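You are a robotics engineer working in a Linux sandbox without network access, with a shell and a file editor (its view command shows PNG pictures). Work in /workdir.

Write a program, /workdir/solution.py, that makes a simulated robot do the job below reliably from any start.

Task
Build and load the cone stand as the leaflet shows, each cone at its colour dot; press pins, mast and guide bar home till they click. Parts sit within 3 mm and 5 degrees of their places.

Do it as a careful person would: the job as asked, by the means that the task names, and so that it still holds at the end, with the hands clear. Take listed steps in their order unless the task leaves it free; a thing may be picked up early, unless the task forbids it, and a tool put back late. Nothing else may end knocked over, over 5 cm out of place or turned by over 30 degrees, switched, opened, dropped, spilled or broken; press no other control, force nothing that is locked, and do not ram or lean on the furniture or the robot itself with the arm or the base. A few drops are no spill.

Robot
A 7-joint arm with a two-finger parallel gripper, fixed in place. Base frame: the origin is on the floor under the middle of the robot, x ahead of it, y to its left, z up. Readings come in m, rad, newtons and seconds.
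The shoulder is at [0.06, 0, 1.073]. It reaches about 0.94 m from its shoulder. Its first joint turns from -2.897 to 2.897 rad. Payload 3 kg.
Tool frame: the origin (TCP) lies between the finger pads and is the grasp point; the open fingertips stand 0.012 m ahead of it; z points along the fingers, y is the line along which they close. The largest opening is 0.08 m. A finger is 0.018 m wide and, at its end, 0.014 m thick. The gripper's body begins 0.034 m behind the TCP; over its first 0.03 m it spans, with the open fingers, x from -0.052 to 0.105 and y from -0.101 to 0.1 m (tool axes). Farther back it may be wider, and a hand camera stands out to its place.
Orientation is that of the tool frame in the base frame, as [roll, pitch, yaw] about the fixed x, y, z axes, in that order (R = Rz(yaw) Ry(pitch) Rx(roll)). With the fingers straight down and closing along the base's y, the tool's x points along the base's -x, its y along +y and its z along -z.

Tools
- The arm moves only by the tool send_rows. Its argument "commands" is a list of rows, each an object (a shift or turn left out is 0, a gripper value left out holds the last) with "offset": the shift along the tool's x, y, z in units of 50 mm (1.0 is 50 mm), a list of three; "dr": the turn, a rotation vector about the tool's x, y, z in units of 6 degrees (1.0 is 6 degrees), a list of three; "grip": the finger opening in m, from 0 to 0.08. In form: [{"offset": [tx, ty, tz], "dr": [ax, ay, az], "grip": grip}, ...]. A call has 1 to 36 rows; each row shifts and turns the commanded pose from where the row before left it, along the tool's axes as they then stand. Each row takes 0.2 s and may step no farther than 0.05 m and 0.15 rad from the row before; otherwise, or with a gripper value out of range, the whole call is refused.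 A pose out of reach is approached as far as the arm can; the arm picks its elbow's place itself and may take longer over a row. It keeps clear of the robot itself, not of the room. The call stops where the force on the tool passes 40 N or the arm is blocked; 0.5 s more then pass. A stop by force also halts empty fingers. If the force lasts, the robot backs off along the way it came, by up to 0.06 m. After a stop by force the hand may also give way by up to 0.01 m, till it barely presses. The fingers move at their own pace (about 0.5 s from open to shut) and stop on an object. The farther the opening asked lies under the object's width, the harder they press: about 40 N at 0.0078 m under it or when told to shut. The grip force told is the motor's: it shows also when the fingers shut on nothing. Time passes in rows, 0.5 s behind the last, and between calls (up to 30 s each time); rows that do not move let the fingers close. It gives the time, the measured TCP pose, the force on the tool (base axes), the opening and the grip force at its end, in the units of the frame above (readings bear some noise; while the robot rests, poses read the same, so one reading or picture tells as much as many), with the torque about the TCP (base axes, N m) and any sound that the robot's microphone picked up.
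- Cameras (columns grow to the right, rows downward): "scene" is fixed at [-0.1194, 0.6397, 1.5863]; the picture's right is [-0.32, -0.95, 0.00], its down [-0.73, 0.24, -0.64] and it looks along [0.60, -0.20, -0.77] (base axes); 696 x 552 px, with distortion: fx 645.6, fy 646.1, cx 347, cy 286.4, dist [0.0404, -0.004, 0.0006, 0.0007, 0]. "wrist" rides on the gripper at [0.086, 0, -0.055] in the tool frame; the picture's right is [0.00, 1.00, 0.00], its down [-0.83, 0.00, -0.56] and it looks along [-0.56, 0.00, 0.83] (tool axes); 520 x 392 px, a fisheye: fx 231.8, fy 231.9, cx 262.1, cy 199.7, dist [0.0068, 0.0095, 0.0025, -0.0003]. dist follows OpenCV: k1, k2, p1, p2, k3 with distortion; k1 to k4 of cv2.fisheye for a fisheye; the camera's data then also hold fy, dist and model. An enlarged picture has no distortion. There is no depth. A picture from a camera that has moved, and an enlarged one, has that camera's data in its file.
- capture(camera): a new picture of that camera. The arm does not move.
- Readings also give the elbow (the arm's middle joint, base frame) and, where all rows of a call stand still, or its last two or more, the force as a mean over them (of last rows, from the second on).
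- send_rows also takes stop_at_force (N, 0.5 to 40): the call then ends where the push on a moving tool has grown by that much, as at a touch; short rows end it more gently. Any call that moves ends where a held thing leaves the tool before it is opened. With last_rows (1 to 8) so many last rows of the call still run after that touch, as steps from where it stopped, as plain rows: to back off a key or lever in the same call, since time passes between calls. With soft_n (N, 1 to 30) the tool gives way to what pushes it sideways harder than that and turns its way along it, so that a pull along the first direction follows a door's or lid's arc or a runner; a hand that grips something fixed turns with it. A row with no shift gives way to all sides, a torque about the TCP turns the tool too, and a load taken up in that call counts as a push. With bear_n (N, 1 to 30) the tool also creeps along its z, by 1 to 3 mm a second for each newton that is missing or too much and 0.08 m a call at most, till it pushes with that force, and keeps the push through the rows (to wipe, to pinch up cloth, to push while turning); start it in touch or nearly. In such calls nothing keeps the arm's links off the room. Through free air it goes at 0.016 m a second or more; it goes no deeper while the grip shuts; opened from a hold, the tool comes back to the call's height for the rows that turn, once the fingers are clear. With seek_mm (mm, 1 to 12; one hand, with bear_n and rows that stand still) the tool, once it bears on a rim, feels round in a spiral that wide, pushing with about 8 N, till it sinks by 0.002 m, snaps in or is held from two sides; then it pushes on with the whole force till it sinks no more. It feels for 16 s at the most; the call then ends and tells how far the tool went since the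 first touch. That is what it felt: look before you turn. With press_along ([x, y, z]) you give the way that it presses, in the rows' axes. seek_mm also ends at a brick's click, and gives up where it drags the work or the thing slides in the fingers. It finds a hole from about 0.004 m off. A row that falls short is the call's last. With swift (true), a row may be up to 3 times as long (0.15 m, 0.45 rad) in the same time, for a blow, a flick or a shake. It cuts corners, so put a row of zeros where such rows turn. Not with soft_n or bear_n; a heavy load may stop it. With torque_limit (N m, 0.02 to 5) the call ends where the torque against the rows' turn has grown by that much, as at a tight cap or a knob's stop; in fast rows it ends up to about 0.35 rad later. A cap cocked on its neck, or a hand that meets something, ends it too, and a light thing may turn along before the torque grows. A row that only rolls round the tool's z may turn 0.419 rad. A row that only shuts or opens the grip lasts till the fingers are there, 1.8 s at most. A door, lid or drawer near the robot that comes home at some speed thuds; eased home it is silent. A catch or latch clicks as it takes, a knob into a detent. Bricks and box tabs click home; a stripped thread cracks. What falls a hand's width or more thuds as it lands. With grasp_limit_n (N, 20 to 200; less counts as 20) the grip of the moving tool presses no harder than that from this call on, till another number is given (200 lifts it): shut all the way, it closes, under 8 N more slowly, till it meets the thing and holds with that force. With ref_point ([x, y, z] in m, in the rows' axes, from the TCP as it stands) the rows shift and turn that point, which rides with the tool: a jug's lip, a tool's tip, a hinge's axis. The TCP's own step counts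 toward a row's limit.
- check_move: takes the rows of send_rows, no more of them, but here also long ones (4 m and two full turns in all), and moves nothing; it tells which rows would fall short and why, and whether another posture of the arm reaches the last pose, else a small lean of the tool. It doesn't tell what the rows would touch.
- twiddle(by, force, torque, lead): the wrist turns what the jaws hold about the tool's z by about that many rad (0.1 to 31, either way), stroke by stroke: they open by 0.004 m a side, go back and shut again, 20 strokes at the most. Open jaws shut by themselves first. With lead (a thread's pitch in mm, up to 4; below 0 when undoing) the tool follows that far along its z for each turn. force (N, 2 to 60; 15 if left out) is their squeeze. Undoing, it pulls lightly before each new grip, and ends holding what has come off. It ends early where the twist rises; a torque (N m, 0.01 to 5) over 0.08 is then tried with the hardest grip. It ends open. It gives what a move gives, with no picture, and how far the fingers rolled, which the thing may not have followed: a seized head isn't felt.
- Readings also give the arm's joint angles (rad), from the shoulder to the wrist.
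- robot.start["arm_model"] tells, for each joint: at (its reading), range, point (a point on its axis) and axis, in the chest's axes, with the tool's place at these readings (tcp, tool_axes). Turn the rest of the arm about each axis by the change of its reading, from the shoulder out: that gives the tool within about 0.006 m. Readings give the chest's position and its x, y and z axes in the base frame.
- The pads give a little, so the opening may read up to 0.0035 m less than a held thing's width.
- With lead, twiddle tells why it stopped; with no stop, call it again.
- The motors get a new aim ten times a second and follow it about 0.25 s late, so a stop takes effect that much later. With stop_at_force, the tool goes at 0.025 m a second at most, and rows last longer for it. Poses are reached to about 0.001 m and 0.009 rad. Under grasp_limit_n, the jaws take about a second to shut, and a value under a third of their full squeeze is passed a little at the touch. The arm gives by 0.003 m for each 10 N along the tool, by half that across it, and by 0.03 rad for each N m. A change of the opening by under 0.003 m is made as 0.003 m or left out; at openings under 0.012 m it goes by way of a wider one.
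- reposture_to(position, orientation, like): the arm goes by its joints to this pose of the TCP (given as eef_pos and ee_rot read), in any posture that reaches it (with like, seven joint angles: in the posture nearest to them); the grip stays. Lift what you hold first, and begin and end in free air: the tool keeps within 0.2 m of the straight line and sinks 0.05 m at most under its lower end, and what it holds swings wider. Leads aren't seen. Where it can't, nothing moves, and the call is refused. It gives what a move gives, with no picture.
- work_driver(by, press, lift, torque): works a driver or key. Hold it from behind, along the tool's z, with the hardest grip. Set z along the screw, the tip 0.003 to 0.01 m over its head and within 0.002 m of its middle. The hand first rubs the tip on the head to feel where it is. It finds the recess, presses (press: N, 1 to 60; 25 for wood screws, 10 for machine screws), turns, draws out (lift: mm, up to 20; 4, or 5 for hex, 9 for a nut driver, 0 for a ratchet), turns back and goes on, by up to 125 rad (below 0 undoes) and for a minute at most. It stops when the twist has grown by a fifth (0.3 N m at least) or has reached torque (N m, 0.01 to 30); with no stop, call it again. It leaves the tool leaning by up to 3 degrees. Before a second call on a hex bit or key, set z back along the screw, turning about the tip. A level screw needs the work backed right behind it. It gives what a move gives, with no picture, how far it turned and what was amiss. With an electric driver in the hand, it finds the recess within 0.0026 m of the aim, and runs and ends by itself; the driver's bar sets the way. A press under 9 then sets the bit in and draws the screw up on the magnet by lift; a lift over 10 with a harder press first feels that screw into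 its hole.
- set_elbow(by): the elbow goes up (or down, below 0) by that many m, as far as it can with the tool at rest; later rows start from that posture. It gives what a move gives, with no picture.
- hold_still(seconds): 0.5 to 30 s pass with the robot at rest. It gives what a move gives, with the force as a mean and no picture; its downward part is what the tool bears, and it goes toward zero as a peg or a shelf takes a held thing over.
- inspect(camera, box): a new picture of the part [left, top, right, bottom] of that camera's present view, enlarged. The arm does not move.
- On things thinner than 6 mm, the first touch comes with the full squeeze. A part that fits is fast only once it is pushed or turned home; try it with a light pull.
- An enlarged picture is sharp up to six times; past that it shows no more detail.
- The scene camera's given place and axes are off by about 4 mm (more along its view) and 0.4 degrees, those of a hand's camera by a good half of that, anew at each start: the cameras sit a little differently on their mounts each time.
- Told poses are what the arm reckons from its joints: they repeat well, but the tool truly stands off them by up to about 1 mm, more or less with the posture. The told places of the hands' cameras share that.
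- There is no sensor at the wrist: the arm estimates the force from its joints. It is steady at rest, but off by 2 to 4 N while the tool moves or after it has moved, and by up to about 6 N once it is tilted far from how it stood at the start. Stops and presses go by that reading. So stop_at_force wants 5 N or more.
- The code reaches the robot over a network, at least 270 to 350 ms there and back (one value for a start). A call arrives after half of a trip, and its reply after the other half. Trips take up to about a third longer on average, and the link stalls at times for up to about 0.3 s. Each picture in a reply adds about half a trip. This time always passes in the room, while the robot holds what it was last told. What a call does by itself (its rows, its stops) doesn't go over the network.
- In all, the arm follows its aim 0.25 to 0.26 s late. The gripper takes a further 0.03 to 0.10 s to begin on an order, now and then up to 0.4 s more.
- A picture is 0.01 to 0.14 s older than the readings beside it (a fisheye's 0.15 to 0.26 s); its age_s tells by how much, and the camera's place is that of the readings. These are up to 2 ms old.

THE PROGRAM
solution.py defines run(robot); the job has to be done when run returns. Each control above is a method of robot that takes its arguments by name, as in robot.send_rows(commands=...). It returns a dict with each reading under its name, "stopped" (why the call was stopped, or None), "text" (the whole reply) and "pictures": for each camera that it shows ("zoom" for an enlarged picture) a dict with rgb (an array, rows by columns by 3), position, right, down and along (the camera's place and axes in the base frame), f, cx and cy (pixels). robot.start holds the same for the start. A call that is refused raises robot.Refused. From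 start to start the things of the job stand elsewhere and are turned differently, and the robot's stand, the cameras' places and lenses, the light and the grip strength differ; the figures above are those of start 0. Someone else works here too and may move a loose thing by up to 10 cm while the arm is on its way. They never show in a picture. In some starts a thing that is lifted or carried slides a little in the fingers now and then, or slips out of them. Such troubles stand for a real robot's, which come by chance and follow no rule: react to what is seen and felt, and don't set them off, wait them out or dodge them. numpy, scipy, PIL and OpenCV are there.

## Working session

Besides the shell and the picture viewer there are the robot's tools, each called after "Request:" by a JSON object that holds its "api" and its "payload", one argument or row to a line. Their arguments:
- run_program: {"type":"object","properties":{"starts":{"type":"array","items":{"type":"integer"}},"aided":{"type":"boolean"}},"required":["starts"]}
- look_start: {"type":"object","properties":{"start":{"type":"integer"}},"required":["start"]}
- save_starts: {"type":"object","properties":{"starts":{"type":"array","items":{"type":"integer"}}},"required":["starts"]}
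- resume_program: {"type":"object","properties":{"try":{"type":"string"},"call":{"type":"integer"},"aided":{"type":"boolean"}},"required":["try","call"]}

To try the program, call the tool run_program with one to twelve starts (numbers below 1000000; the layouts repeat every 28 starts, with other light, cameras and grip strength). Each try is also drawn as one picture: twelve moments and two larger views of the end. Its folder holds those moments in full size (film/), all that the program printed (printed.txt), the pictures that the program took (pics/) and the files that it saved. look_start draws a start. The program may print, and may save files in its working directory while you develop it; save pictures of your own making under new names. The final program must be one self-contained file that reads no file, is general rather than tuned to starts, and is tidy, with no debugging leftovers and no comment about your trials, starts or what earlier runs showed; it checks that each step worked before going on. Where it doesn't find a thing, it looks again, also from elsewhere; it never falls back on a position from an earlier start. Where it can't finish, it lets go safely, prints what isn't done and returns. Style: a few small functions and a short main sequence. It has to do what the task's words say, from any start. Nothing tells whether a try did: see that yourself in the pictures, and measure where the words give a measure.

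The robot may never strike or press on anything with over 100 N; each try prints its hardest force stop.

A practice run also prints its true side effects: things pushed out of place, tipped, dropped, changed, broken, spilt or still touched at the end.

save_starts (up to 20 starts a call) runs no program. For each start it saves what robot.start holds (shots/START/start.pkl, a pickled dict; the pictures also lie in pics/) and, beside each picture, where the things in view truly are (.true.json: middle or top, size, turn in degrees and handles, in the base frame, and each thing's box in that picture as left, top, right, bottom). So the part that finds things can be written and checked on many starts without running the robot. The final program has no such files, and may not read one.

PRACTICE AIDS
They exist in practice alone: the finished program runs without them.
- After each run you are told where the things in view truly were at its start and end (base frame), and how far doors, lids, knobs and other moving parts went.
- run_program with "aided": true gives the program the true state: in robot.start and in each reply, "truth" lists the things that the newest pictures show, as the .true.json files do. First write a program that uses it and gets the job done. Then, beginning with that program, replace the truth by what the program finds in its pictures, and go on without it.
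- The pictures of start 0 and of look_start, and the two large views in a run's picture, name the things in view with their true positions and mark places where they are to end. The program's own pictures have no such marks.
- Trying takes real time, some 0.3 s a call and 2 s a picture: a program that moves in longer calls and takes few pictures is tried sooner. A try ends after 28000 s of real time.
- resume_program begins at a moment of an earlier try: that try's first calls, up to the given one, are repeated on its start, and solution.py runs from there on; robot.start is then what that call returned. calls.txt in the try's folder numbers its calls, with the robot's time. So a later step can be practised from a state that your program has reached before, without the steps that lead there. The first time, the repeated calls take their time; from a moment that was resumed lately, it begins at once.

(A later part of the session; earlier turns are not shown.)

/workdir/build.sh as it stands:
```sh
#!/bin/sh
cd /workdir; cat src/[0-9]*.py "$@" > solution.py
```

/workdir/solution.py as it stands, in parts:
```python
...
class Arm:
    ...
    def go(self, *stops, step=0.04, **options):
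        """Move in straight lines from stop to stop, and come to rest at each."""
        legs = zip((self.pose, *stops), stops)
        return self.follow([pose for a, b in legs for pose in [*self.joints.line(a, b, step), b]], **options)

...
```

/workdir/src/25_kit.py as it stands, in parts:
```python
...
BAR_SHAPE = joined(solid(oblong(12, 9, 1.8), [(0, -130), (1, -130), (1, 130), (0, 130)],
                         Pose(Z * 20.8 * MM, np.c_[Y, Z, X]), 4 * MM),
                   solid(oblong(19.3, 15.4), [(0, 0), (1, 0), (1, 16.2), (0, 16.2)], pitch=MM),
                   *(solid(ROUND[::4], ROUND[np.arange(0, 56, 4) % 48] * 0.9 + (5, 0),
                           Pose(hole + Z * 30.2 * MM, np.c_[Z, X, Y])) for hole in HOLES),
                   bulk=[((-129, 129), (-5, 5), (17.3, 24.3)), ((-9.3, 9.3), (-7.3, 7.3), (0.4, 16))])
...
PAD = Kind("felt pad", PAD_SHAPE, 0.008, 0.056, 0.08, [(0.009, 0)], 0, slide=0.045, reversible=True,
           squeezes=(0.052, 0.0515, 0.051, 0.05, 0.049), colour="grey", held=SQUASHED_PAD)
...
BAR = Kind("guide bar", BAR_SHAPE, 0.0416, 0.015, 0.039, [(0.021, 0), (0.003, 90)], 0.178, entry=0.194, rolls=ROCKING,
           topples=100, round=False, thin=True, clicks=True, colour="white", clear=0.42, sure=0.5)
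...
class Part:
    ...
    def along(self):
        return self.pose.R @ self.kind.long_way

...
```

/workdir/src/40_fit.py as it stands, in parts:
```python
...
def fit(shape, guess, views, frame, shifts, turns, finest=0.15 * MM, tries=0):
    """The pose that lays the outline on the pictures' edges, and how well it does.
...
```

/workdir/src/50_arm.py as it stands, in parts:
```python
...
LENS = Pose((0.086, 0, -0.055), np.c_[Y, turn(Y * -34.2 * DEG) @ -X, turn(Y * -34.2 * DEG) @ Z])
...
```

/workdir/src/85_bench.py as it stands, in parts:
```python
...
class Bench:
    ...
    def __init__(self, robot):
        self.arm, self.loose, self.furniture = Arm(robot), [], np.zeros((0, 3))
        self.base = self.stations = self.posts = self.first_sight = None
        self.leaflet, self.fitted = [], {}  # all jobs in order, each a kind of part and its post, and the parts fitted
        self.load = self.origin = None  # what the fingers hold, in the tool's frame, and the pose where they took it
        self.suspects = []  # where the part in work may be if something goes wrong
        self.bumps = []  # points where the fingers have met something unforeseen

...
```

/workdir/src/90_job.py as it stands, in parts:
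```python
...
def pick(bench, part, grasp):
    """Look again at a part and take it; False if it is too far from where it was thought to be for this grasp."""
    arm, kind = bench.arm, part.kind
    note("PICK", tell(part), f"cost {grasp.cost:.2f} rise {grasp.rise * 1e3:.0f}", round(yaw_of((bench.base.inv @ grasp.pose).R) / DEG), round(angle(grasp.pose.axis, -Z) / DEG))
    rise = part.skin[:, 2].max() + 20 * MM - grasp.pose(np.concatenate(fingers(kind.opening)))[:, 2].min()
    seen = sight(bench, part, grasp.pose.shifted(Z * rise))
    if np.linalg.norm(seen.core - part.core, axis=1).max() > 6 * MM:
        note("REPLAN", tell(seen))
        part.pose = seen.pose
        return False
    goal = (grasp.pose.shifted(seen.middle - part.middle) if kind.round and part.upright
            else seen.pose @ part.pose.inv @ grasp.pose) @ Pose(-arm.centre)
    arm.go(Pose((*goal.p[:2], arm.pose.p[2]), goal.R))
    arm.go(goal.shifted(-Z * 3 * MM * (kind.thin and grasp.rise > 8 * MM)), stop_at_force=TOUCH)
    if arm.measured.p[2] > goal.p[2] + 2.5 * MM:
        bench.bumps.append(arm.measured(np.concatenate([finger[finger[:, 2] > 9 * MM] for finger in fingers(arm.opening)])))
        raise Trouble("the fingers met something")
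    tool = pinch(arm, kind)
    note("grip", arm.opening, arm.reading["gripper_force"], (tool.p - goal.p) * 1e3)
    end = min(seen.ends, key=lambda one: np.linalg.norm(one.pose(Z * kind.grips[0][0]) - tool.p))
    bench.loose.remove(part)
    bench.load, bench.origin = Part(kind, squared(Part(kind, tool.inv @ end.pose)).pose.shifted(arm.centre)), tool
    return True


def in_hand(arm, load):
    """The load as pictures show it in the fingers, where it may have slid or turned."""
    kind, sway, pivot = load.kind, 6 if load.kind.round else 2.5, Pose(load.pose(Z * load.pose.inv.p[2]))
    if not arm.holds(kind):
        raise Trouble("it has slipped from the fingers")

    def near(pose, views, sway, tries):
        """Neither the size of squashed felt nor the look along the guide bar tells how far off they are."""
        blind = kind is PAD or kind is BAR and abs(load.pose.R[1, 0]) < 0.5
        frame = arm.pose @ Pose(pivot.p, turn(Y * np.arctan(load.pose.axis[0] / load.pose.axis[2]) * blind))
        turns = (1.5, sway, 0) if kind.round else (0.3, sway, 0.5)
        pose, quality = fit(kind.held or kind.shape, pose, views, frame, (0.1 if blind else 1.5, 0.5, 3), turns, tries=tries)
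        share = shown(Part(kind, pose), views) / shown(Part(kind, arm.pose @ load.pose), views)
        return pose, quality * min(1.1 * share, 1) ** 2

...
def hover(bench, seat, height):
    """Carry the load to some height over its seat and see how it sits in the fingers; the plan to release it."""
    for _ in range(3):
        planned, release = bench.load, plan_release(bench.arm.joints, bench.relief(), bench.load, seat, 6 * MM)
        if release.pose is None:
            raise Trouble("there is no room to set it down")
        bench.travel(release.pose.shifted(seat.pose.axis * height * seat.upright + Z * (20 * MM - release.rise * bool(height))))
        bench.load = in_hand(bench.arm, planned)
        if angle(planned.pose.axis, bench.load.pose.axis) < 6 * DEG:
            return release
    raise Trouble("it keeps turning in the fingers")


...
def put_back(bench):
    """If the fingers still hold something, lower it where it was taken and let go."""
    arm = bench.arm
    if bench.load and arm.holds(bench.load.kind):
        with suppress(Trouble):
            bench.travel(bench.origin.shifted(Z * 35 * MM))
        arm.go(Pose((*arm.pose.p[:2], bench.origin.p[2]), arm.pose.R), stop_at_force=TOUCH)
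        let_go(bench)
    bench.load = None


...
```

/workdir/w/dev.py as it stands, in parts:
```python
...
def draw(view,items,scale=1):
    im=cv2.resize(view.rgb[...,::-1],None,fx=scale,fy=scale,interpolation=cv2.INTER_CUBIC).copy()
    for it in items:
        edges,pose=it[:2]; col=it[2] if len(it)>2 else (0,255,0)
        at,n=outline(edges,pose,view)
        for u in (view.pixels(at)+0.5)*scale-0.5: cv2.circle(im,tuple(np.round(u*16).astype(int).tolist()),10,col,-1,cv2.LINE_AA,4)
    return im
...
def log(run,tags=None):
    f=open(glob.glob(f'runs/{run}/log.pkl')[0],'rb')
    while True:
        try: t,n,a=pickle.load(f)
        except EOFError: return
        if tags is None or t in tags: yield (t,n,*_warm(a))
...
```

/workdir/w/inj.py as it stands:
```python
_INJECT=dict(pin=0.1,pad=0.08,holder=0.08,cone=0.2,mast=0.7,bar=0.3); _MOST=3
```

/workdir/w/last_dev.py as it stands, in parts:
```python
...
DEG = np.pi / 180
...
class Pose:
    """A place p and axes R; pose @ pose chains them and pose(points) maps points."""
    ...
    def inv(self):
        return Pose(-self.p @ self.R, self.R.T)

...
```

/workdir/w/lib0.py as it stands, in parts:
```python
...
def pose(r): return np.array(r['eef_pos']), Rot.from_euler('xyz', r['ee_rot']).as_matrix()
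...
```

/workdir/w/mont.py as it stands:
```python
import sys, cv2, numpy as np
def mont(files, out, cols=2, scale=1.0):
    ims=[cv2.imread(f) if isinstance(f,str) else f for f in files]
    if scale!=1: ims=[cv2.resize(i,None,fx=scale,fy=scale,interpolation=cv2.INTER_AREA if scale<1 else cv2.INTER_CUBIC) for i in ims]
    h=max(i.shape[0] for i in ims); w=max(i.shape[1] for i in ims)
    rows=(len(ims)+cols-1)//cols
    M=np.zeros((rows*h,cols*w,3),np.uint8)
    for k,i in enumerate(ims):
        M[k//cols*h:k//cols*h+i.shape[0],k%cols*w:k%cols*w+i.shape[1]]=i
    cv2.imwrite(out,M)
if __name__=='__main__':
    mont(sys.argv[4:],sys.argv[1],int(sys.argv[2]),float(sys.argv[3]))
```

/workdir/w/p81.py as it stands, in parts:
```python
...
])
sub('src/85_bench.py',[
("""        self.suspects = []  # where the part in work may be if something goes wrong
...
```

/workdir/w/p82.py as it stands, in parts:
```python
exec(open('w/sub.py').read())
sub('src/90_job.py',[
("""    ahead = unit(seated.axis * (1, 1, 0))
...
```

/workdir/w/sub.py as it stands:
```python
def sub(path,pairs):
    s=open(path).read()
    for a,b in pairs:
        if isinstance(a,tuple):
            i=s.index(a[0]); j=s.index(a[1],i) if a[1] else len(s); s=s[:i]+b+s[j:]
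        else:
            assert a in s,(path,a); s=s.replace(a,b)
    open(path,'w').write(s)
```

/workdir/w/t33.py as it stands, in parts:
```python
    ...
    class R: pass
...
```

View /workdir/w/a.png

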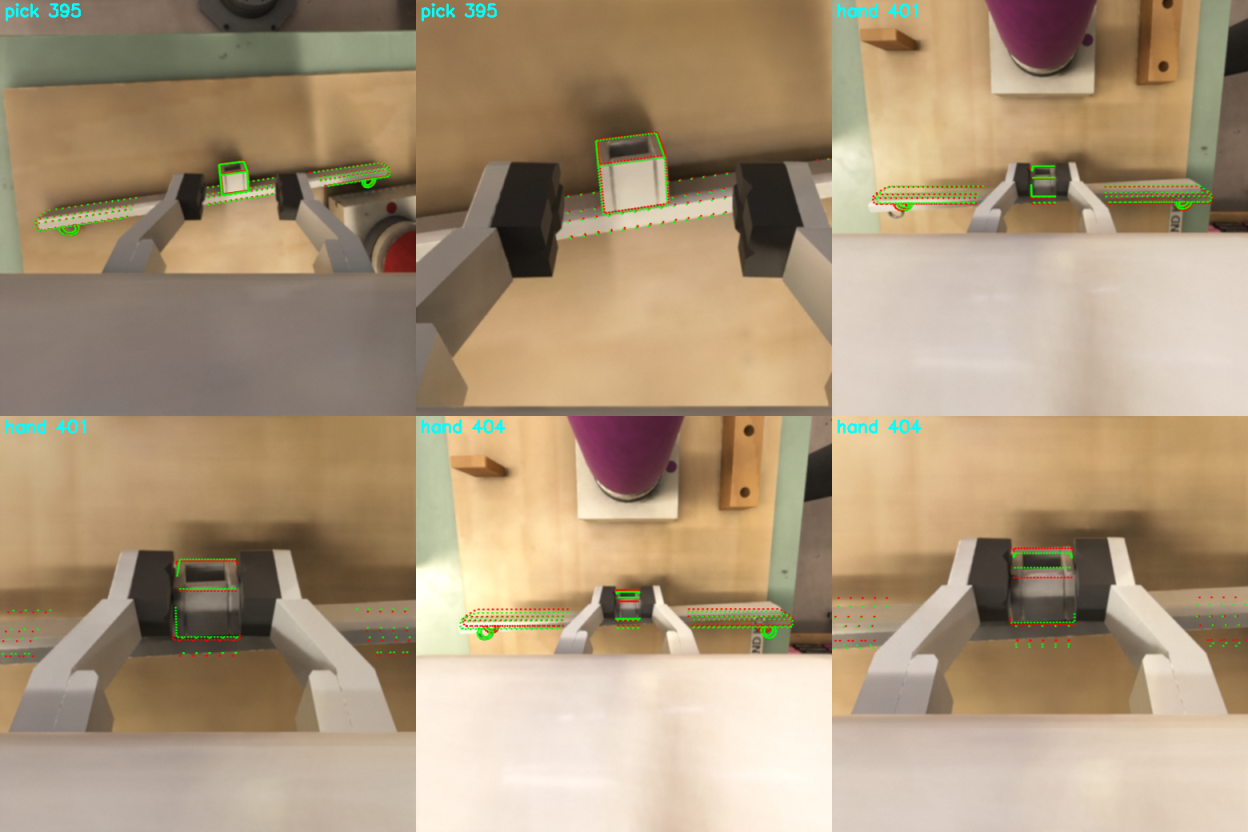

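```bash
cd /workdir && cat > w/t100.py <<'E'
exec(open('w/dev.py').read())
run='056_start234'
ims=[]
for t,n,vs,a,b in log(run,['hand']):
    if 388<n<410:
        tool=vs[0].told@LENS.inv
        load=tool.inv@a.pose; pivot=Pose(load(Z*load.inv.p[2]))
        for turns in ((0.3,2.5,0.5),(1.5,2.5,1.5),(2.5,2.5,2.5),(4,4,4)):
            t0=time.time()
            p,q=fit(BAR_SHAPE,a.pose,vs,tool@pivot,(1.5,0.5,3),turns,tries=8)
            l=tool.inv@p
            print(n,turns,round(q,3),(l(Z*load.inv.p[2])-pivot.p)*1e3,Rotation.from_matrix(l.R@load.R.T).as_rotvec()/DEG,'%.1fs'%(time.time()-t0))
        ims+=[draw(v,[(BAR_SHAPE,p)]) for v in vs]
mont(ims,'w/a.png',2,1)
E
python3 w/t100.py | cut -c1-330 | awk 'NR<16'
```

```text
401 (0.3, 2.5, 0.5) 0.113 [-1.7741 -0.2165  2.2573] [ 0.0838 -2.8197 -0.0971] 0.3s
401 (1.5, 2.5, 1.5) 0.191 [-1.1275 -0.0535  1.8631] [ 3.1459 -2.2906  0.2531] 0.3s
401 (2.5, 2.5, 2.5) 0.191 [-1.1076 -0.0385  1.8484] [ 3.1607 -2.2998  0.2623] 0.3s
401 (4, 4, 4) 0.19 [-0.51   -0.0065  0.6756] [3.2789 0.9013 0.3847] 0.3s
404 (0.3, 2.5, 0.5) 0.117 [-1.8026 -0.2681  2.1598] [ 0.0427 -2.2521  0.0111] 0.3s
404 (1.5, 2.5, 1.5) 0.2 [-1.7278 -0.079   2.2275] [ 3.1721 -2.3659  0.5373] 0.3s
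404 (2.5, 2.5, 2.5) 0.2 [-0.9829 -0.0979  1.7927] [ 3.0064 -2.169   0.2716] 0.3s
404 (4, 4, 4) 0.2 [-1.2419 -0.1092  1.9385] [ 3.0254 -2.4203  0.1689] 0.3s
```

View /workdir/w/a.png

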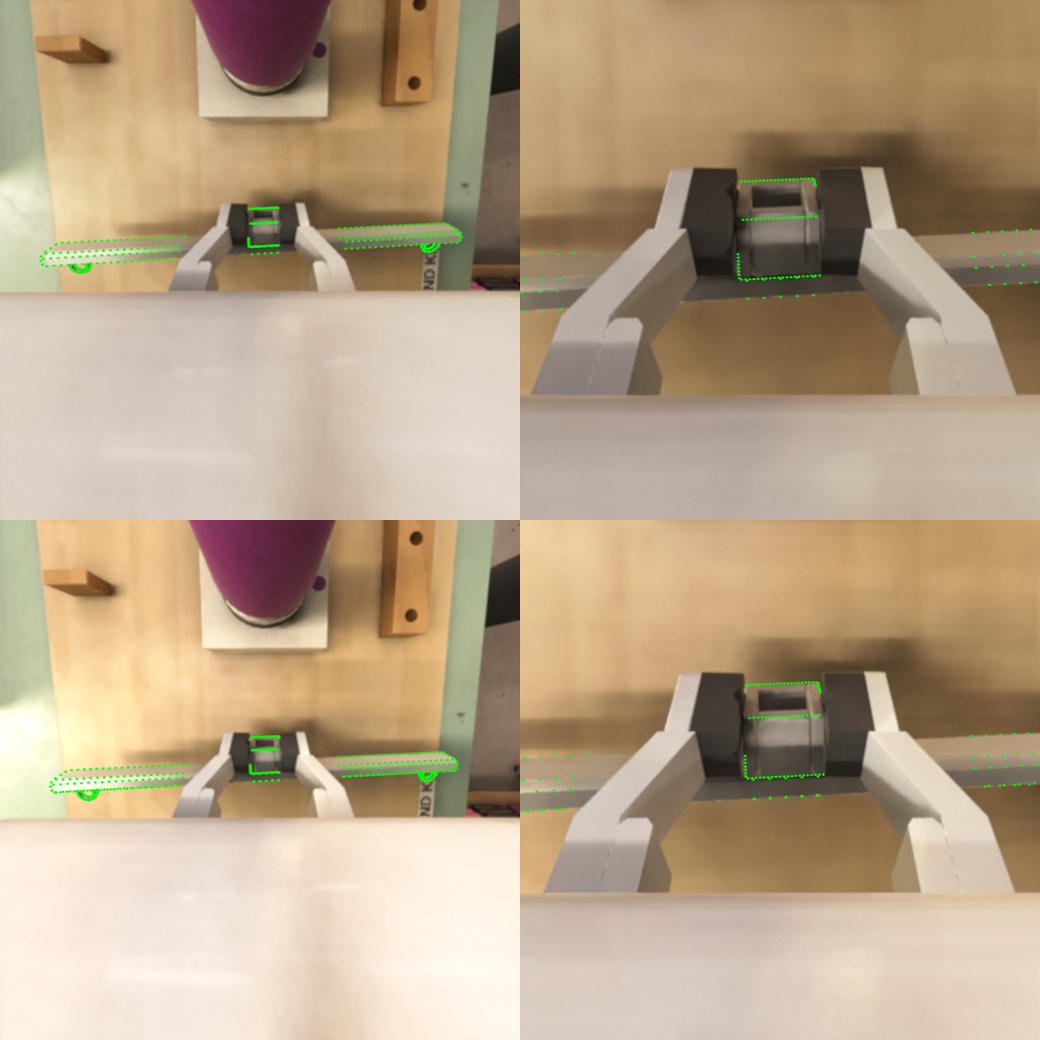

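```bash
cd /workdir && cp -r src old/src_056 && cat > w/p90.py <<'E'
exec(open('w/sub.py').read())
sub('src/90_job.py',[
('''    kind, sway, pivot = load.kind, 6 if load.kind.round else 2.5, Pose(load.pose(Z * load.pose.inv.p[2]))
''','''    kind, sway, pivot = load.kind, 6 if load.kind.round else 2.5, Pose(load.pose(Z * load.pose.inv.p[2]))
    by_sleeve = kind is BAR and abs(load.along[1]) > 0.5
'''),
('''        blind = kind is PAD or kind is BAR and abs(load.pose.R[1, 0]) < 0.5
''','''        blind = kind in (PAD, BAR) and not by_sleeve
'''),
('''        turns = (1.5, sway, 0) if kind.round else (0.3, sway, 0.5)
''','''        turns = (1.5, sway, 0) if kind.round else (1.5, sway, 1.5) if by_sleeve else (0.3, sway, 0.5)
'''),
('''        bench.load = in_hand(bench.arm, planned)
''','''        bench.refuge = bench.refuge if height else release.pose
        bench.load = in_hand(bench.arm, planned)
'''),
])
E
grep -n "entry=0\|hover(" src/*.py | cut -c1-160
(for k in pin pad holder; do timeout 560 python3 w/t34.py $k 11 30 > w/d_$k.txt 2>&1; done) &
(for k in cone mast bar; do timeout 560 python3 w/t34.py $k 11 30 > w/d_$k.txt 2>&1; done) &
sleep 550; tail -qn1 w/d_*.txt; grep -h "FAIL\|LOOP" w/d_*.txt | cut -c1-150
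```

```text
src/25_kit.py:79:PIN = Kind("pin", PIN_SHAPE, 0.085, 0.008, 0.024, [(0.075, 0), (0.045, 0), (0.012, 0)], -0.015, entry=0, sunk=0.018,
src/25_kit.py:88:            entry=0.01, sunk=0.036, round=False, thin=True, clicks=True, clear=0.48, sure=0.38)
src/25_kit.py:89:BAR = Kind("guide bar", BAR_SHAPE, 0.0416, 0.015, 0.039, [(0.021, 0), (0.003, 90)], 0.178, entry=0.194, rolls=ROCKING,
src/90_job.py:108:def hover(bench, seat, height):
src/90_job.py:154:        rise = hover(bench, target, entry).rise
src/90_job.py:234:    rise = hover(bench, spot, 0).rise
cone 30 of 30
12 40 fitted 0 mast(100,126,-18|90^-46) ok 9s mast ; mast
16 30 fitted 3 pin(-54,-83,-18|90^179) ok 20s push [80. -2.  0.] yaw89 tilt0 ; pin( ; pin( ; pin(
6 41 fitted 0 mast(45,105,-18|90^-164) FAIL mast it is not in sight and within  44s 
```

```bash
cd /workdir && sed -i 's/bench\.origin/bench.refuge/g' src/90_job.py && python3 - <<'E'
exec(open('w/sub.py').read())
sub('src/85_bench.py',[('''        self.load = self.origin = None  # what the fingers hold, in the tool's frame, and the pose where they took it''','''        self.load = self.refuge = None  # what the fingers hold, in the tool's frame, and a pose at which they can let go''')])
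sub('src/90_job.py',[('"""If the fingers still hold something, lower it where it was taken and let go."""','"""If the fingers still hold something, lower it where it was taken or where there is room, and let go."""')])
E
python3 w/p90.py && grep -n "origin\b" src/*.py | cut -c1-150; ./build.sh w/dbg.py w/inj.py && python3 -c "
import ast;ast.parse(open('solution.py').read())"; tail -qn1 w/d_*.txt; grep -h "FAIL\|LOOP" w/d_*.txt | cut -c1-150
```

```text
src/25_kit.py:3:# The base's frame has its origin in the middle of its top, x along the row of holes and y toward the mast.
src/25_kit.py:4:# A part's own frame has its origin under its foot and z along its axis.
cone 30 of 30
15 37 fitted 0 mast(106,166,-18|90^180) ok 10s mast ; mast
4 41 fitted 3 felt(280,86,-18|0^45) ok 1s 
16 30 fitted 3 pin(-54,-83,-18|90^179) ok 20s push [80. -2.  0.] yaw89 tilt0 ; pin( ; pin( ; pin(
6 41 fitted 0 mast(45,105,-18|90^-164) FAIL mast it is not in sight and within  44s 
13 28 fitted 0 mast(161,153,-16|90^-179) FAIL mast it is not in sight and within  167s 
```

Request:
{"api": "run_program", "payload": {
  "starts": [254,255,256,257,258,259,260,261,262,263,264,265],
  "aided": true
}}

```text
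start 254: the simulator could not run this start; take another

start 255: the simulator could not run this start; take another

start 256: the program did not end by itself; ended at 132 s after 76 calls; force stops 0; side effects: none; picture: runs/057_start256/film.png
truly, at the start (base frame, m): felt pad middle [0.597, 0.414, 0.76], turned -45.0 degrees; cone holder middle [0.314, 0.365, 0.769], turned 27.0 degrees; overlock cone middle [0.119, 0.735, 0.804], turned 66.0 degrees; felt pad middle [0.662, 0.349, 0.76], turned -45.0 degrees; cone holder middle [0.403, 0.304, 0.769], turned -45.0 degrees; overlock cone middle [0.226, 0.707, 0.804], turned -45.0 degrees; felt pad middle [0.534, 0.35, 0.76], turned -45.0 degrees; cone holder middle [0.512, 0.239, 0.769], turned 116.0 degrees; overlock cone middle [0.159, 0.6, 0.804], turned -140.0 degrees; felt pad middle [0.599, 0.285, 0.76], turned -45.0 degrees; cone holder middle [0.51, 0.124, 0.769], turned -92.0 degrees; overlock cone middle [0.25, 0.813, 0.804], turned 26.0 degrees; spool pin middle [0.173, 0.513, 0.791], turned -45.0 degrees; spool pin middle [0.209, 0.477, 0.791], turned -45.0 degrees; spool pin middle [0.244, 0.442, 0.791], turned -45.0 degrees; spool pin middle [0.279, 0.407, 0.791], turned -45.0 degrees
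truly, at the end (base frame, m): felt pad middle [0.597, 0.414, 0.76], turned -45.0 degrees; cone holder middle [0.314, 0.365, 0.769], turned 27.0 degrees; overlock cone middle [0.119, 0.735, 0.804], turned 66.0 degrees; felt pad middle [0.662, 0.349, 0.76], turned -45.0 degrees; cone holder middle [0.403, 0.304, 0.769], turned -45.0 degrees; overlock cone middle [0.226, 0.707, 0.804], turned -45.0 degrees; felt pad middle [0.534, 0.35, 0.76], turned -45.0 degrees; cone holder middle [0.512, 0.239, 0.769], turned 116.0 degrees; overlock cone middle [0.159, 0.6, 0.804], turned -140.0 degrees; felt pad middle [0.599, 0.285, 0.76], turned -45.0 degrees; cone holder middle [0.51, 0.124, 0.769], turned -92.0 degrees; overlock cone middle [0.25, 0.813, 0.804], turned 26.0 degrees; spool pin middle [0.173, 0.513, 0.791], turned -45.0 degrees; spool pin middle [0.208, 0.477, 0.791], turned -62.0 degrees; spool pin middle [0.244, 0.442, 0.791], turned -45.0 degrees; spool pin middle [0.279, 0.407, 0.791], turned -45.0 degrees

start 257: the program ran to its end; ended at 1429 s after 577 calls; force stops 0; side effects: stand cone purple on the floor; picture: runs/057_start257/film.png
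truly, at the start (base frame, m): felt pad middle [0.704, 0.449, 0.76], turned -45.0 degrees; cone holder middle [0.486, 0.353, 0.769], turned 55.0 degrees; overlock cone middle [0.15, 0.636, 0.804], turned 92.0 degrees; felt pad middle [0.769, 0.384, 0.76], turned -45.0 degrees; cone holder middle [0.682, 0.526, 0.769], turned -67.0 degrees; overlock cone middle [0.332, 0.742, 0.804], turned -45.0 degrees; felt pad middle [0.64, 0.385, 0.76], turned -45.0 degrees; cone holder middle [0.565, 0.312, 0.769], turned -172.0 degrees; overlock cone middle [0.257, 0.684, 0.804], turned -46.0 degrees; felt pad middle [0.705, 0.32, 0.76], turned -45.0 degrees; cone holder middle [0.415, 0.404, 0.769], turned 82.0 degrees; overlock cone middle [0.226, 0.766, 0.804], turned -52.0 degrees; spool pin middle [0.279, 0.548, 0.791], turned -45.0 degrees; spool pin middle [0.315, 0.513, 0.791], turned -45.0 degrees; spool pin middle [0.35, 0.477, 0.791], turned -45.0 degrees; spool pin middle [0.385, 0.442, 0.791], turned -45.0 degrees
truly, at the end (base frame, m): felt pad middle [0.529, 0.44, 0.775], turned -81.0 degrees; cone holder middle [0.474, 0.496, 0.799], turned 56.0 degrees; overlock cone middle [-0.326, 0.462, 0.023], turned 171.0 degrees; felt pad middle [0.474, 0.497, 0.775], turned 72.0 degrees; cone holder middle [0.529, 0.44, 0.799], turned -67.0 degrees; overlock cone middle [0.332, 0.742, 0.804], turned -45.0 degrees; felt pad middle [0.419, 0.552, 0.775], turned -8.0 degrees; cone holder middle [0.418, 0.551, 0.799], turned -126.0 degrees; overlock cone middle [0.278, 0.666, 0.804], turned -48.0 degrees; felt pad middle [0.363, 0.606, 0.775], turned 16.0 degrees; cone holder middle [0.364, 0.606, 0.799], turned 99.0 degrees; overlock cone middle [0.226, 0.766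, 0.804], turned -52.0 degrees; spool pin middle [0.419, 0.551, 0.798], turned -58.0 degrees; spool pin middle [0.529, 0.441, 0.798], turned -60.0 degrees; spool pin middle [0.474, 0.497, 0.798], turned -83.0 degrees; spool pin middle [0.364, 0.607, 0.798], turned -44.0 degrees
Stopped (purple cone: the arm was stopped on its way; it is no longer where it was). Not fitted: purple cone, yellow cone, teal cone, red cone, mast, guide bar

start 258: the simulator could not run this start; take another

start 259: the program ran to its end; ended at 1718 s after 723 calls; force stops 1, the hardest at 42 N; side effects: none; picture: runs/057_start259/film.png
truly, at the start (base frame, m): felt pad middle [0.668, 0.414, 0.76], turned -45.0 degrees; cone holder middle [0.39, 0.37, 0.769], turned -83.0 degrees; overlock cone middle [0.085, 0.691, 0.804], turned 13.0 degrees; felt pad middle [0.733, 0.349, 0.76], turned -45.0 degrees; cone holder middle [0.45, 0.314, 0.769], turned -73.0 degrees; overlock cone middle [0.299, 0.814, 0.804], turned -29.0 degrees; felt pad middle [0.605, 0.35, 0.76], turned -45.0 degrees; cone holder middle [0.562, 0.26, 0.769], turned -3.0 degrees; overlock cone middle [0.222, 0.659, 0.804], turned -21.0 degrees; felt pad middle [0.67, 0.285, 0.76], turned -45.0 degrees; cone holder middle [0.469, 0.248, 0.769], turned 58.0 degrees; overlock cone middle [0.169, 0.781, 0.804], turned -5.0 degrees; spool pin middle [0.244, 0.513, 0.791], turned -45.0 degrees; spool pin middle [0.279, 0.477, 0.791], turned -45.0 degrees; spool pin middle [0.315, 0.442, 0.791], turned -45.0 degrees; spool pin middle [0.35, 0.407, 0.791], turned -45.0 degrees
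truly, at the end (base frame, m): felt pad middle [0.494, 0.406, 0.775], turned -100.0 degrees; overlock cone middle [0.328, 0.572, 0.834], turned -17.0 degrees; felt pad middle [0.439, 0.462, 0.775], turned 89.0 degrees; overlock cone middle [0.383, 0.517, 0.834], turned -3.0 degrees; felt pad middle [0.384, 0.517, 0.775], turned 0.0 degrees; overlock cone middle [0.439, 0.462, 0.834], turned -58.0 degrees; felt pad middle [0.328, 0.571, 0.775], turned 10.0 degrees; overlock cone middle [0.494, 0.406, 0.834], turned -86.0 degrees; guide mast middle [0.452, 0.53, 0.86], turned 135.0 degrees; thread guide bar middle [0.452, 0.53, 0.967], turned -45.0 degrees; cone stand base middle [0.423, 0.501, 0.765], turned -45.0 degrees; cone stand kit board middle [0.421, 0.499, 0.757], turned -45.0 degrees
The stand is built and loaded.

start 260: the simulator could not run this start; take another

start 261: the program ran to its end; ended at 1740 s after 753 calls; force stops 0; side effects: none; picture: runs/057_start261/film.png
truly, at the start (base frame, m): felt pad middle [0.704, 0.378, 0.76], turned -45.0 degrees; cone holder middle [0.445, 0.311, 0.769], turned -45.0 degrees; overlock cone middle [0.099, 0.635, 0.804], turned -59.0 degrees; felt pad middle [0.769, 0.313, 0.76], turned -45.0 degrees; cone holder middle [0.585, 0.253, 0.769], turned 150.0 degrees; overlock cone middle [0.231, 0.687, 0.804], turned 64.0 degrees; felt pad middle [0.64, 0.315, 0.76], turned -45.0 degrees; cone holder middle [0.49, 0.261, 0.769], turned 159.0 degrees; overlock cone middle [0.247, 0.587, 0.804], turned -45.0 degrees; felt pad middle [0.705, 0.25, 0.76], turned -45.0 degrees; cone holder middle [0.681, 0.075, 0.755], turned -132.0 degrees; overlock cone middle [0.267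, 0.771, 0.804], turned 62.0 degrees; spool pin middle [0.279, 0.477, 0.791], turned -45.0 degrees; spool pin middle [0.315, 0.442, 0.791], turned -45.0 degrees; spool pin middle [0.35, 0.407, 0.791], turned -45.0 degrees; spool pin middle [0.385, 0.371, 0.791], turned -45.0 degrees
truly, at the end (base frame, m): felt pad middle [0.529, 0.37, 0.775], turned -70.0 degrees; overlock cone middle [0.365, 0.535, 0.834], turned -82.0 degrees; felt pad middle [0.474, 0.426, 0.775], turned 21.0 degrees; overlock cone middle [0.42, 0.481, 0.834], turned 81.0 degrees; felt pad middle [0.419, 0.481, 0.775], turned -8.0 degrees; overlock cone middle [0.474, 0.426, 0.834], turned -70.0 degrees; felt pad middle [0.364, 0.536, 0.775], turned 24.0 degrees; overlock cone middle [0.53, 0.371, 0.834], turned 67.0 degrees; guide mast middle [0.585, 0.064, 0.746], turned -3.0 degrees; thread guide bar middle [0.234, 0.664, 0.767], turned -135.0 degrees; cone stand base middle [0.458, 0.465, 0.765], turned -45.0 degrees; cone stand kit board middle [0.456, 0.463, 0.757], turned -45.0 degrees
Stopped (mast: the arm was stopped on its way; it is not in sight and within reach). Not fitted: mast, guide bar

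start 262: the simulator could not run this start; take another

start 263: the simulator could not run this start; take another

start 264: the program ran to its end; ended at 1742 s after 657 calls; force stops 0; side effects: stand holder on the floor; picture: runs/057_start264/film.png
truly, at the start (base frame, m): felt pad middle [0.739, 0.414, 0.76], turned -45.0 degrees; cone holder middle [0.468, 0.369, 0.769], turned -122.0 degrees; overlock cone middle [0.19, 0.716, 0.804], turned 134.0 degrees; felt pad middle [0.804, 0.349, 0.76], turned -45.0 degrees; cone holder middle [0.61, 0.225, 0.769], turned 75.0 degrees; overlock cone middle [0.351, 0.663, 0.804], turned 14.0 degrees; felt pad middle [0.675, 0.35, 0.76], turned -45.0 degrees; cone holder middle [0.643, 0.289, 0.769], turned -2.0 degrees; overlock cone middle [0.263, 0.569, 0.804], turned -168.0 degrees; felt pad middle [0.74, 0.285, 0.76], turned -45.0 degrees; cone holder middle [0.676, 0.185, 0.769], turned 80.0 degrees; overlock cone middle [0.367, 0.771, 0.804], turned 113.0 degrees; spool pin middle [0.315, 0.513, 0.791], turned -45.0 degrees; spool pin middle [0.35, 0.477, 0.791], turned -45.0 degrees; spool pin middle [0.385, 0.442, 0.791], turned -45.0 degrees; spool pin middle [0.421, 0.407, 0.791], turned -45.0 degrees
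truly, at the end (base frame, m): felt pad middle [0.51, 0.461, 0.775], turned -130.0 degrees; overlock cone middle [0.19, 0.716, 0.804], turned 134.0 degrees; felt pad middle [0.564, 0.406, 0.775], turned 55.0 degrees; cone holder middle [0.399, 0.572, 0.799], turned 115.0 degrees; overlock cone middle [0.351, 0.663, 0.804], turned 14.0 degrees; felt pad middle [0.454, 0.516, 0.775], turned -1.0 degrees; cone holder middle [0.454, 0.517, 0.799], turned 53.0 degrees; overlock cone middle [0.263, 0.569, 0.804], turned -168.0 degrees; felt pad middle [0.399, 0.571, 0.775], turned 9.0 degrees; cone holder middle [0.509, 0.461, 0.799], turned 115.0 degrees; overlock cone middle [0.367, 0.771, 0.804], turned 113.0 degrees; spool pin middle [0.564, 0.406, 0.798], turned -82.0 degrees; spool pin middle [0.454, 0.517, 0.798], turned -45.0 degrees; spool pin middle [0.399, 0.572, 0.798], turned -38.0 degrees; spool pin middle [0.51, 0.461, 0.798], turned -56.0 degrees; guide mast middle [0.689, 0.463, 0.854], turned -45.0 degrees
Stopped (holder: it is not where it was put; the arm was stopped on its way; it is no longer where it was; the fingers shut on nothing; it is not in sight and within reach). Not fitted: holder, purple cone, yellow cone, teal cone, red cone, mast, guide bar

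start 265: the program ran to its end; ended at 1778 s after 735 calls; force stops 0; side effects: none; picture: runs/057_start265/film.png
truly, at the start (base frame, m): felt pad middle [0.704, 0.308, 0.76], turned -45.0 degrees; cone holder middle [0.445, 0.252, 0.769], turned 56.0 degrees; overlock cone middle [0.208, 0.642, 0.804], turned -104.0 degrees; felt pad middle [0.769, 0.243, 0.76], turned -45.0 degrees; cone holder middle [0.544, 0.188, 0.769], turned -158.0 degrees; overlock cone middle [0.335, 0.614, 0.804], turned 151.0 degrees; felt pad middle [0.64, 0.244, 0.76], turned -45.0 degrees; cone holder middle [0.593, 0.149, 0.769], turned 52.0 degrees; overlock cone middle [0.274, 0.559, 0.804], turned -144.0 degrees; felt pad middle [0.705, 0.179, 0.76], turned -45.0 degrees; cone holder middle [0.781, 0.145, 0.765], turned 111.0 degrees; overlock cone middle [0.297, 0.714, 0.804], turned 12.0 degrees; spool pin middle [0.279, 0.407, 0.791], turned -45.0 degrees; spool pin middle [0.315, 0.371, 0.791], turned -45.0 degrees; spool pin middle [0.35, 0.336, 0.791], turned -45.0 degrees; spool pin middle [0.385, 0.301, 0.791], turned -45.0 degrees
truly, at the end (base frame, m): felt pad middle [0.528, 0.3, 0.775], turned 53.0 degrees; overlock cone middle [0.363, 0.465, 0.834], turned -122.0 degrees; felt pad middle [0.418, 0.41, 0.775], turned 19.0 degrees; overlock cone middle [0.418, 0.41, 0.834], turned 176.0 degrees; felt pad middle [0.473, 0.355, 0.775], turned -63.0 degrees; overlock cone middle [0.474, 0.355, 0.834], turned -169.0 degrees; felt pad middle [0.363, 0.465, 0.775], turned 13.0 degrees; overlock cone middle [0.529, 0.299, 0.834], turned -66.0 degrees; guide mast middle [0.487, 0.424, 0.86], turned -45.0 degrees; thread guide bar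 middle [0.487, 0.424, 0.967], turned 135.0 degrees; cone stand base middle [0.458, 0.394, 0.765], turned -45.0 degrees; cone stand kit board middle [0.456, 0.392, 0.757], turned -45.0 degrees
The stand is built and loaded.
```

```bash
cd /workdir; free -m; df -h /workdir /tmp | cat; ps aux --sort=-rss | head -5 | cut -c1-160; ls runs | grep 057; ls runs/057_start256; tail -3 runs/057_start256/printed.txt | cut -c1-300; tail -3 runs/057_start256/notes.txt; tail -2 runs/057_start256/calls.txt | cut -c1-200; du -sh runs; tail -qn1 w/d_*.txt; grep -h "FAIL\|LOOP" w/d_*.txt | cut -c1-150
```

```text
               total        used        free      shared  buff/cache   available
Mem:            3984         352        3650          13         211        3632
Swap:              0           0           0
Filesystem      Size  Used Avail Use% Mounted on
/dev/vda        252G   17G   65G  20% /
/dev/vda        252G   17G   65G  20% /
USER       PID %CPU %MEM    VSZ   RSS TTY      STAT START   TIME COMMAND
root         1  0.4  0.3  67236 15232 ?        S<Ll Dec29   5:32 /process_api --firecracker-init --addr 0.0.0.0:2024 --max-ws-buffer-size 32768 --block-local-co
agent     4259  0.0  0.1   7112  4236 ?        R    06:54   0:00 ps aux --sort=-rss
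agent     4261  0.0  0.0   7696  3336 ?        S    06:54   0:00 cut -c1-160
057_start254
057_start255
057_start256
057_start257
057_start258
057_start259
057_start260
057_start261
057_start262
057_start263
057_start264
057_start265
calls.txt
film
film.png
log.pkl
notes.txt
pics
printed.txt
solution.py
[23] grip 0.008 41.9 [-0.   0.1  0.5]
[24]   STOPPED stopped in row 3: the held thing left the tool; the commanded pose is now the measured one
[24] TROUBLE the arm was stopped on its way
75 130.8 s inspect
76 131.3 s inspect
15G	runs
16 30 fitted 0 guid(194,-111,-15|97^-1) ok 11s guid ; guid
cone 30 of 30
15 37 fitted 1 hold(-70,41,16|98^-180) ok 51s hold ; hold ; hold
mast 28 of 30
pad 28 of 30
16 30 fitted 3 pin(-54,-83,-18|90^179) ok 20s push [80. -2.  0.] yaw89 tilt0 ; pin( ; pin( ; pin(
13 28 fitted 0 guid(-16,108,-15|97^-2) FAIL guide bar it is not in sight and wi 183s 
7 30 fitted 0 hold(-72,26,16|98^-123) FAIL holder it is not in sight and withi 11s 
6 41 fitted 0 mast(45,105,-18|90^-164) FAIL mast it is not in sight and within  44s 
13 28 fitted 0 mast(161,153,-16|90^-179) FAIL mast it is not in sight and within  167s 
5 30 fitted 3 felt(87,32,4|0^45) FAIL felt pad it is not in sight and wit 24s 
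6 41 fitted 0 felt(79,-8,4|0^-134) FAIL felt pad it is not in sight and wit 15s 
```

```bash
cd /workdir && python3 w/ev.py 057 2>&1 | cut -c1-220 | head -150
```

```text
== 057_start254 
   [256] PICK purp(-356,-24,33|0^46) [262] STOPPED stopped in row 5: the held thin
         purp(-356,-24,33|0^46) -> purp(-355,-23,32|0^125) 0.61
   [322] PICK yell(-259,82,33|0^-156) [327] INJECT 5 of 16
== 057_start255 
   [18] PICK pin(16,-102,21|0^69) [23] INJECT 10 of 11
         pin(-117,-0,27|0^0) -> pin(-113,-4,38|8^-43) 0.67
   [170] PICK felt(236,39,-11|0^127) [176] INJECT 2 of 16
         felt(236,39,-11|0^127) -> felt(236,40,-11|0^127) 0.67
   [315] PICK guid(-30,135,-0|8^-0) [325] INJECT 3 of 36
== 057_start256 
   [18] PICK pin(-85,-102,21|0^-149) [24] STOPPED stopped in row 3: the held thing
== 057_start257 ple cone, yellow cone, teal cone, red cone, mast, guide bar
   [54] PICK pin(-35,-101,21|0^173) [60] STOPPED stopped in row 3: the held thing
         pin(-35,-101,21|0^173) -> pin(-35,-101,21|0^-154) 0.70
   [245] PICK mast(165,129,83|0^177) cost 5.65 rise 0 180 60
       [248] pick q 0.49 [ 0.4  0.2 -0.1] 0.7805
       [251] grip 0.0081 42.8 [0.3 0.1 0.4]
    [251] INJECT 2 of 29
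         mast(161,6,-18|88^-89) -> mast(165,8,-19|90^-90) 0.51
   [320] PICK teal(-246,-21,33|0^-179) [325] INJECT 6 of 17
         teal(-246,-21,33|0^-179) -> teal(-219,-18,33|0^98) 0.69
   [378] PICK purp(-289,-130,33|0^-180) [383] INJECT 3 of 16
   [418] PICK purp(-119,-6,75|5^154) cost 4.70 rise 0 -176 50
       [423] pick q 0.30 [  1.4   2.3 -22. ] 6.0708
   [428] TROUBLE it is no longer where it was
   [465] TROUBLE it is no longer where it was
   [502] TROUBLE it is no longer where it was
   [539] TROUBLE it is no longer where it was
   [576] TROUBLE it is no longer where it was
== 057_start258 
         felt(329,129,-11|0^174) -> felt(329,130,-11|0^174) 0.57
         felt(335,155,-18|0^-0) -> felt(329,130,-11|179^31) 0.60
   [336] PICK purp(-383,-67,33|0^166) [341] INJECT 6 of 16
== 057_start259 The stand is built and loaded.
   [18] PICK pin(15,-102,20|0^52) [23] INJECT 4 of 11
         pin(-76,-72,-24|79^-15) -> pin(-74,-75,-18|89^163) 0.47
         pin(-154,-75,-18|90^163) -> pin(-152,-65,-19|88^148) 0.51
         pin(-232,-65,-18|90^148) -> pin(-213,-49,-20|90^107) 0.52
         pin(-213,-47,-21|89^105) -> pin(-213,-49,-19|88^-72) 0.55
   [252] PICK pin(-213,-49,-18|90^-72) cost 8.01 rise 13 -72 30
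       [261] pick q 0.39 [ 0.4 -0.5 -2. ] 3.0729
       [264] grip 0.0065 34.1 [-0.5 -0.1 -2.4]
       [267] hand q 0.59 0.59 [ 1.6 -0.  -1.3] [ 1.4  0.3 -1.1] [-0.5 -0.2 -0. ] 0.0065 33.5
       [273] down -0.2 of 0.0 [-0.7  0.1] [1.6, 0.3, 2.2] False 165 60
       [277] check q 0.66 [-0.2 -0.4 -1.6] [ 0.2 -0.2 57.3]
   [293]   STOPPED stopped in row 2: the force on the tool passed its limit at 42 N (the readings are from after 
   [298] PICK pin(117,-0,28|180^83) cost 8.83 rise 0 0 60
       [300] pick q 0.73 [ 1.4  0.3 -0. ] 0.6237
       [303] grip 0.0068 34.1 [ 0.7 -0.3  0.3]
       [305] hand q 0.72 0.72 [0.5 0.2 0.2] [ 0.3 -0.3 -0.2] [-1.3  0.5 -0. ] 0.0068 34.1
       [312] check q 0.50 [-8.1 -0.3 -2.5] [ 0.9 57.2  2.7]
   [312] PICK pin(353,-60,-18|90^89) cost 5.38 rise 13 89 40
       [317] pick q 0.45 [-0.2  3.   0.1] 1.092
       [320] grip 0.0068 34.2 [ 0.2  1.  -2.4]
       [322] hand q 0.60 0.60 [-0.5 -0.4 -0.3] [-0.7 -0.7 -0.1] [ 0.4 -0.2 -0. ] 0.0068 34.0
       [328] down 4.0 of 0.0 [ 0.4 -0.1] [1.7, 1.2, 2.6] False 180 50
       [332] check q 0.59 [-0.1 -0.4  3.6] [ 0.5  0.2 57.3]
   [399] PICK felt(236,129,-11|0^26) [405] INJECT 4 of 16
         felt(236,129,-11|0^26) -> felt(233,129,-11|0^26) 0.68
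   [597] PICK yell(-309,150,33|0^91) [602] INJECT 8 of 18
         yell(-240,120,33|0^0) -> yell(-239,116,33|0^110) 0.75
== 057_start260 
   [123] PICK felt(328,128,-11|0^80) [128] INJECT 9 of 22
         felt(230,85,-18|0^-0) -> felt(232,81,-9|19^0) 0.69
   [243] PICK hold(432,-115,-16|99^-10) [249] STOPPED stopped in row 28: the held thi
         hold(340,-85,-2|0^0) -> hold(342,-79,-6|98^52) 0.52
   [310] PICK guid(-26,136,-0|9^-0) [320] INJECT 7 of 36
== 057_start261 not in sight and within reach). Not fitted: mast, guide bar
         hold(425,-105,-16|90^-170) -> hold(432,-103,-15|101^-5) 0.41
   [290] PICK purp(-374,-117,33|0^-180) [295] INJECT 6 of 17
         purp(-374,-117,33|0^-180) -> purp(-344,-105,33|0^154) 0.56
   [371] PICK red(-351,98,33|0^180) [376] INJECT 3 of 23
         red(-351,98,33|0^180) -> red(-353,98,33|0^116) 0.59
   [439] PICK mast(166,128,83|0^-175) [445] INJECT 9 of 31
         mast(195,28,-19|93^132) -> mast(202,26,-19|90^131) 0.46
         mast(226,-107,-18|90^1) -> mast(219,-98,-19|89^0) 0.42
   [500] TROUBLE it is not in sight and within reach
         mast(236,-107,-18|91^0) -> mast(217,-98,-18|90^0) 0.42
         mast(374,-170,-16|90^-49) -> mast(373,-178,-24|99^-47) 0.35
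   [626] TROUBLE it is not in sight and within reach
   [666] TROUBLE it is not in sight and within reach
   [712] TROUBLE it is not in sight and within reach
   [752] TROUBLE it is not in sight and within reach
== 057_start262 
   [144] PICK felt(236,128,-11|0^-34) [149] INJECT 10 of 16
         felt(140,30,4|0^-0) -> felt(142,30,4|0^0) 0.73
   [310] PICK yell(-235,73,33|0^68) [315] INJECT 4 of 16
== 057_start263 
   [171] PICK hold(250,-101,-2|0^-85) [176] INJECT 6 of 18
         hold(250,-101,-2|0^-85) -> hold(227,-92,-2|0^-170) 0.66
   [283] PICK guid(-29,134,-1|4^0) [294] STOPPED stopped in row 4: the held thin
== 057_start264 ple cone, yellow cone, teal cone, red cone, mast, guide bar
   [170] PICK hold(255,-27,-2|0^-133) [175] INJECT 2 of 17
         hold(255,-27,-2|0^-133) -> hold(255,-27,-2|0^155) 0.77
   [222] PICK hold(75,-94,-2|0^-118) [227] INJECT 2 of 13
         hold(95,-70,-12|0^0) -> hold(103,-65,-6|98^34) 0.65
   [304] PICK hold(103,-65,-6|98^32) cost 11.44 rise 12 -137 37
       [306] pick q 0.55 [ 0.6  0.1 -0.4] 1.3553
       [309] grip 0.0364 39.7 [ 0.   0.1 -0.3]
       [313] hand q 0.21 0.22 [1.  0.8 0.6] [ 0.   0.7 12.7] [ 1.3 66.9  0.9] 0.0361 40.1
       [317] hand q 0.22 0.25 [ 0.1 -1.5 -6.3] [ 0.1 -1.4 -6.2] [-0.7  0.5  0. ] 0.0361 39.5
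       [324] check q 0.12 [-2.3 -0.9 -1.9] [57.2  0.5  3. ]
   [324] TROUBLE it is not where it was put
         hold(240,-90,-4|90^0) -> hold(240,-99,-2|179^130) 0.64
   [368] PICK hold(241,-99,-2|179^86) cost 6.96 rise 0 131 40
       [370] pick q 0.58 [-0.3 -0.3 -0.4] 0.4699
       [373] grip 0.0358 40.1 [ 0.2 -0.1  0. ]
       [375] hand q 0.51 0.51 [-0.6  0.2  2.5] [-2.1  0.3  3.9] [ 0.6 10.  -0.2] 0.0358 40.0
       [377] hand q 0.53 0.53 [ 0.  -0.3 -0. ] [ 0.  -0.5 -0. ] [-1.6 -0.1 -0. ] 0.0358 40.2
       [384] check q 0.47 [-2.   0.1 -1.4] [ -0.8 -57.3  -0.2]
   [384] PICK hold(238,-90,-4|90^-91) [389] INJECT 7 of 35
   [429] TROUBLE it is no longer where it was
   [466] TROUBLE the fingers shut on nothing
   [500] PICK hold(103,-24,11|59^90) cost 10.55 rise 13 -89 41
       [505] pick q 0.07 [0.5 0.2 5.9] 2.3794
   [505] TROUBLE it is no longer where it was
   [546] TROUBLE it is not in sight and within reach
   [572] TROUBLE it is not in sight and within reach
         hold(80,260,16|90^-140) -> hold(74,277,3|33^101) 0.39
   [604] TROUBLE it is not in sight and within reach
   [630] TROUBLE it is not in sight and within reach
   [656] TROUBLE it is not in sight and within reach
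== 057_start265 The stand is built and loaded.
   [18] PICK pin(16,-102,20|0^136) [23] INJECT 6 of 11
         pin(-117,0,27|0^0) -> pin(-150,19,3|92^-34) 0.53
         pin(-151,21,2|86^-35) -> pin(-149,20,4|89^147) 0.58
   [78] PICK pin(-149,20,4|90^147) cost 3.31 rise 0 147 20
       [83] pick q 0.50 [-0.4  0.4  0.1] 0.1415
       [86] grip 0.0067 35.5 [-0.6  0.3  0. ]
       [90] hand q 0.52 0.52 [-0.6 -0.2  0.1] [-0.5 -0.2  0.3] [-0.  -0.1  0. ] 0.0067 34.9
       [97] check q 0.42 [-0.2  0.1  0. ] [  0.2 -57.3   0.2]
   [158] PICK pin(-300,-90,-18|90^-90) cost 5.69 rise 13 -90 50
       [164] pick q 0.55 [ 0.3  0.1 -0.2] 0.405
       [167] grip 0.0067 34.8 [ 0.3 -0.4 -1. ]
       [169] hand q 0.70 0.70 [0.2 0.  0. ] [ 0.3 -0.2 -0. ] [ 0.3  0.1 -0. ] 0.0067 34.7
       [203] down 19.9 of 0.0 [-5.1 -0.3] [1.1, 1.0, -0.4] False -180 40
       [205] hand q 0.68 0.68 [-0.2 -0.1 -0.1] [-0.4  0.1  0.1] [-0.2 -0.2 -0. ] 0.0067 35.0
       [207] down 4.4 of 0.0 [-0.7 -0.5] [1.5, 0.9, 0.4] False 165 40
       [211] check q 0.68 [-0.1  0.1  4.5] [-0.4 -0.5 57.3]
   [349] PICK guid(-29,135,-1|0^-0) [359] INJECT 11 of 36
         guid(20,136,-6|10^-24) -> guid(19,137,-1|88^-22) 0.49
   [414] PICK guid(19,137,1|88^-22) cost 6.03 rise 12 68 28
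       [421] pick q 0.44 [ 0.2 -0.  -2. ] 0.0867
       [424] grip 0.0192 34.7 [-0.2  0.2 -3.2]
       [430] hand q 0.26 0.26 [-1.1 -0.3  0.8] [-1.1 -0.3  0.9] [ 0.1 -0.3  0.1] 0.0189 34.6
       [437] check q 0.40 [ 0.  -0.4  0.7] [  0.6  56.2 -11.4]
   [437] PICK guid(240,-90,-14|101^180) cost 9.09 rise 12 -90 11
       [445] pick q 0.42 [-0.4 -0.3 -0.9] 0.6652
       [448] grip 0.0189 35.0 [-1.1 -0.  -2.8]
```

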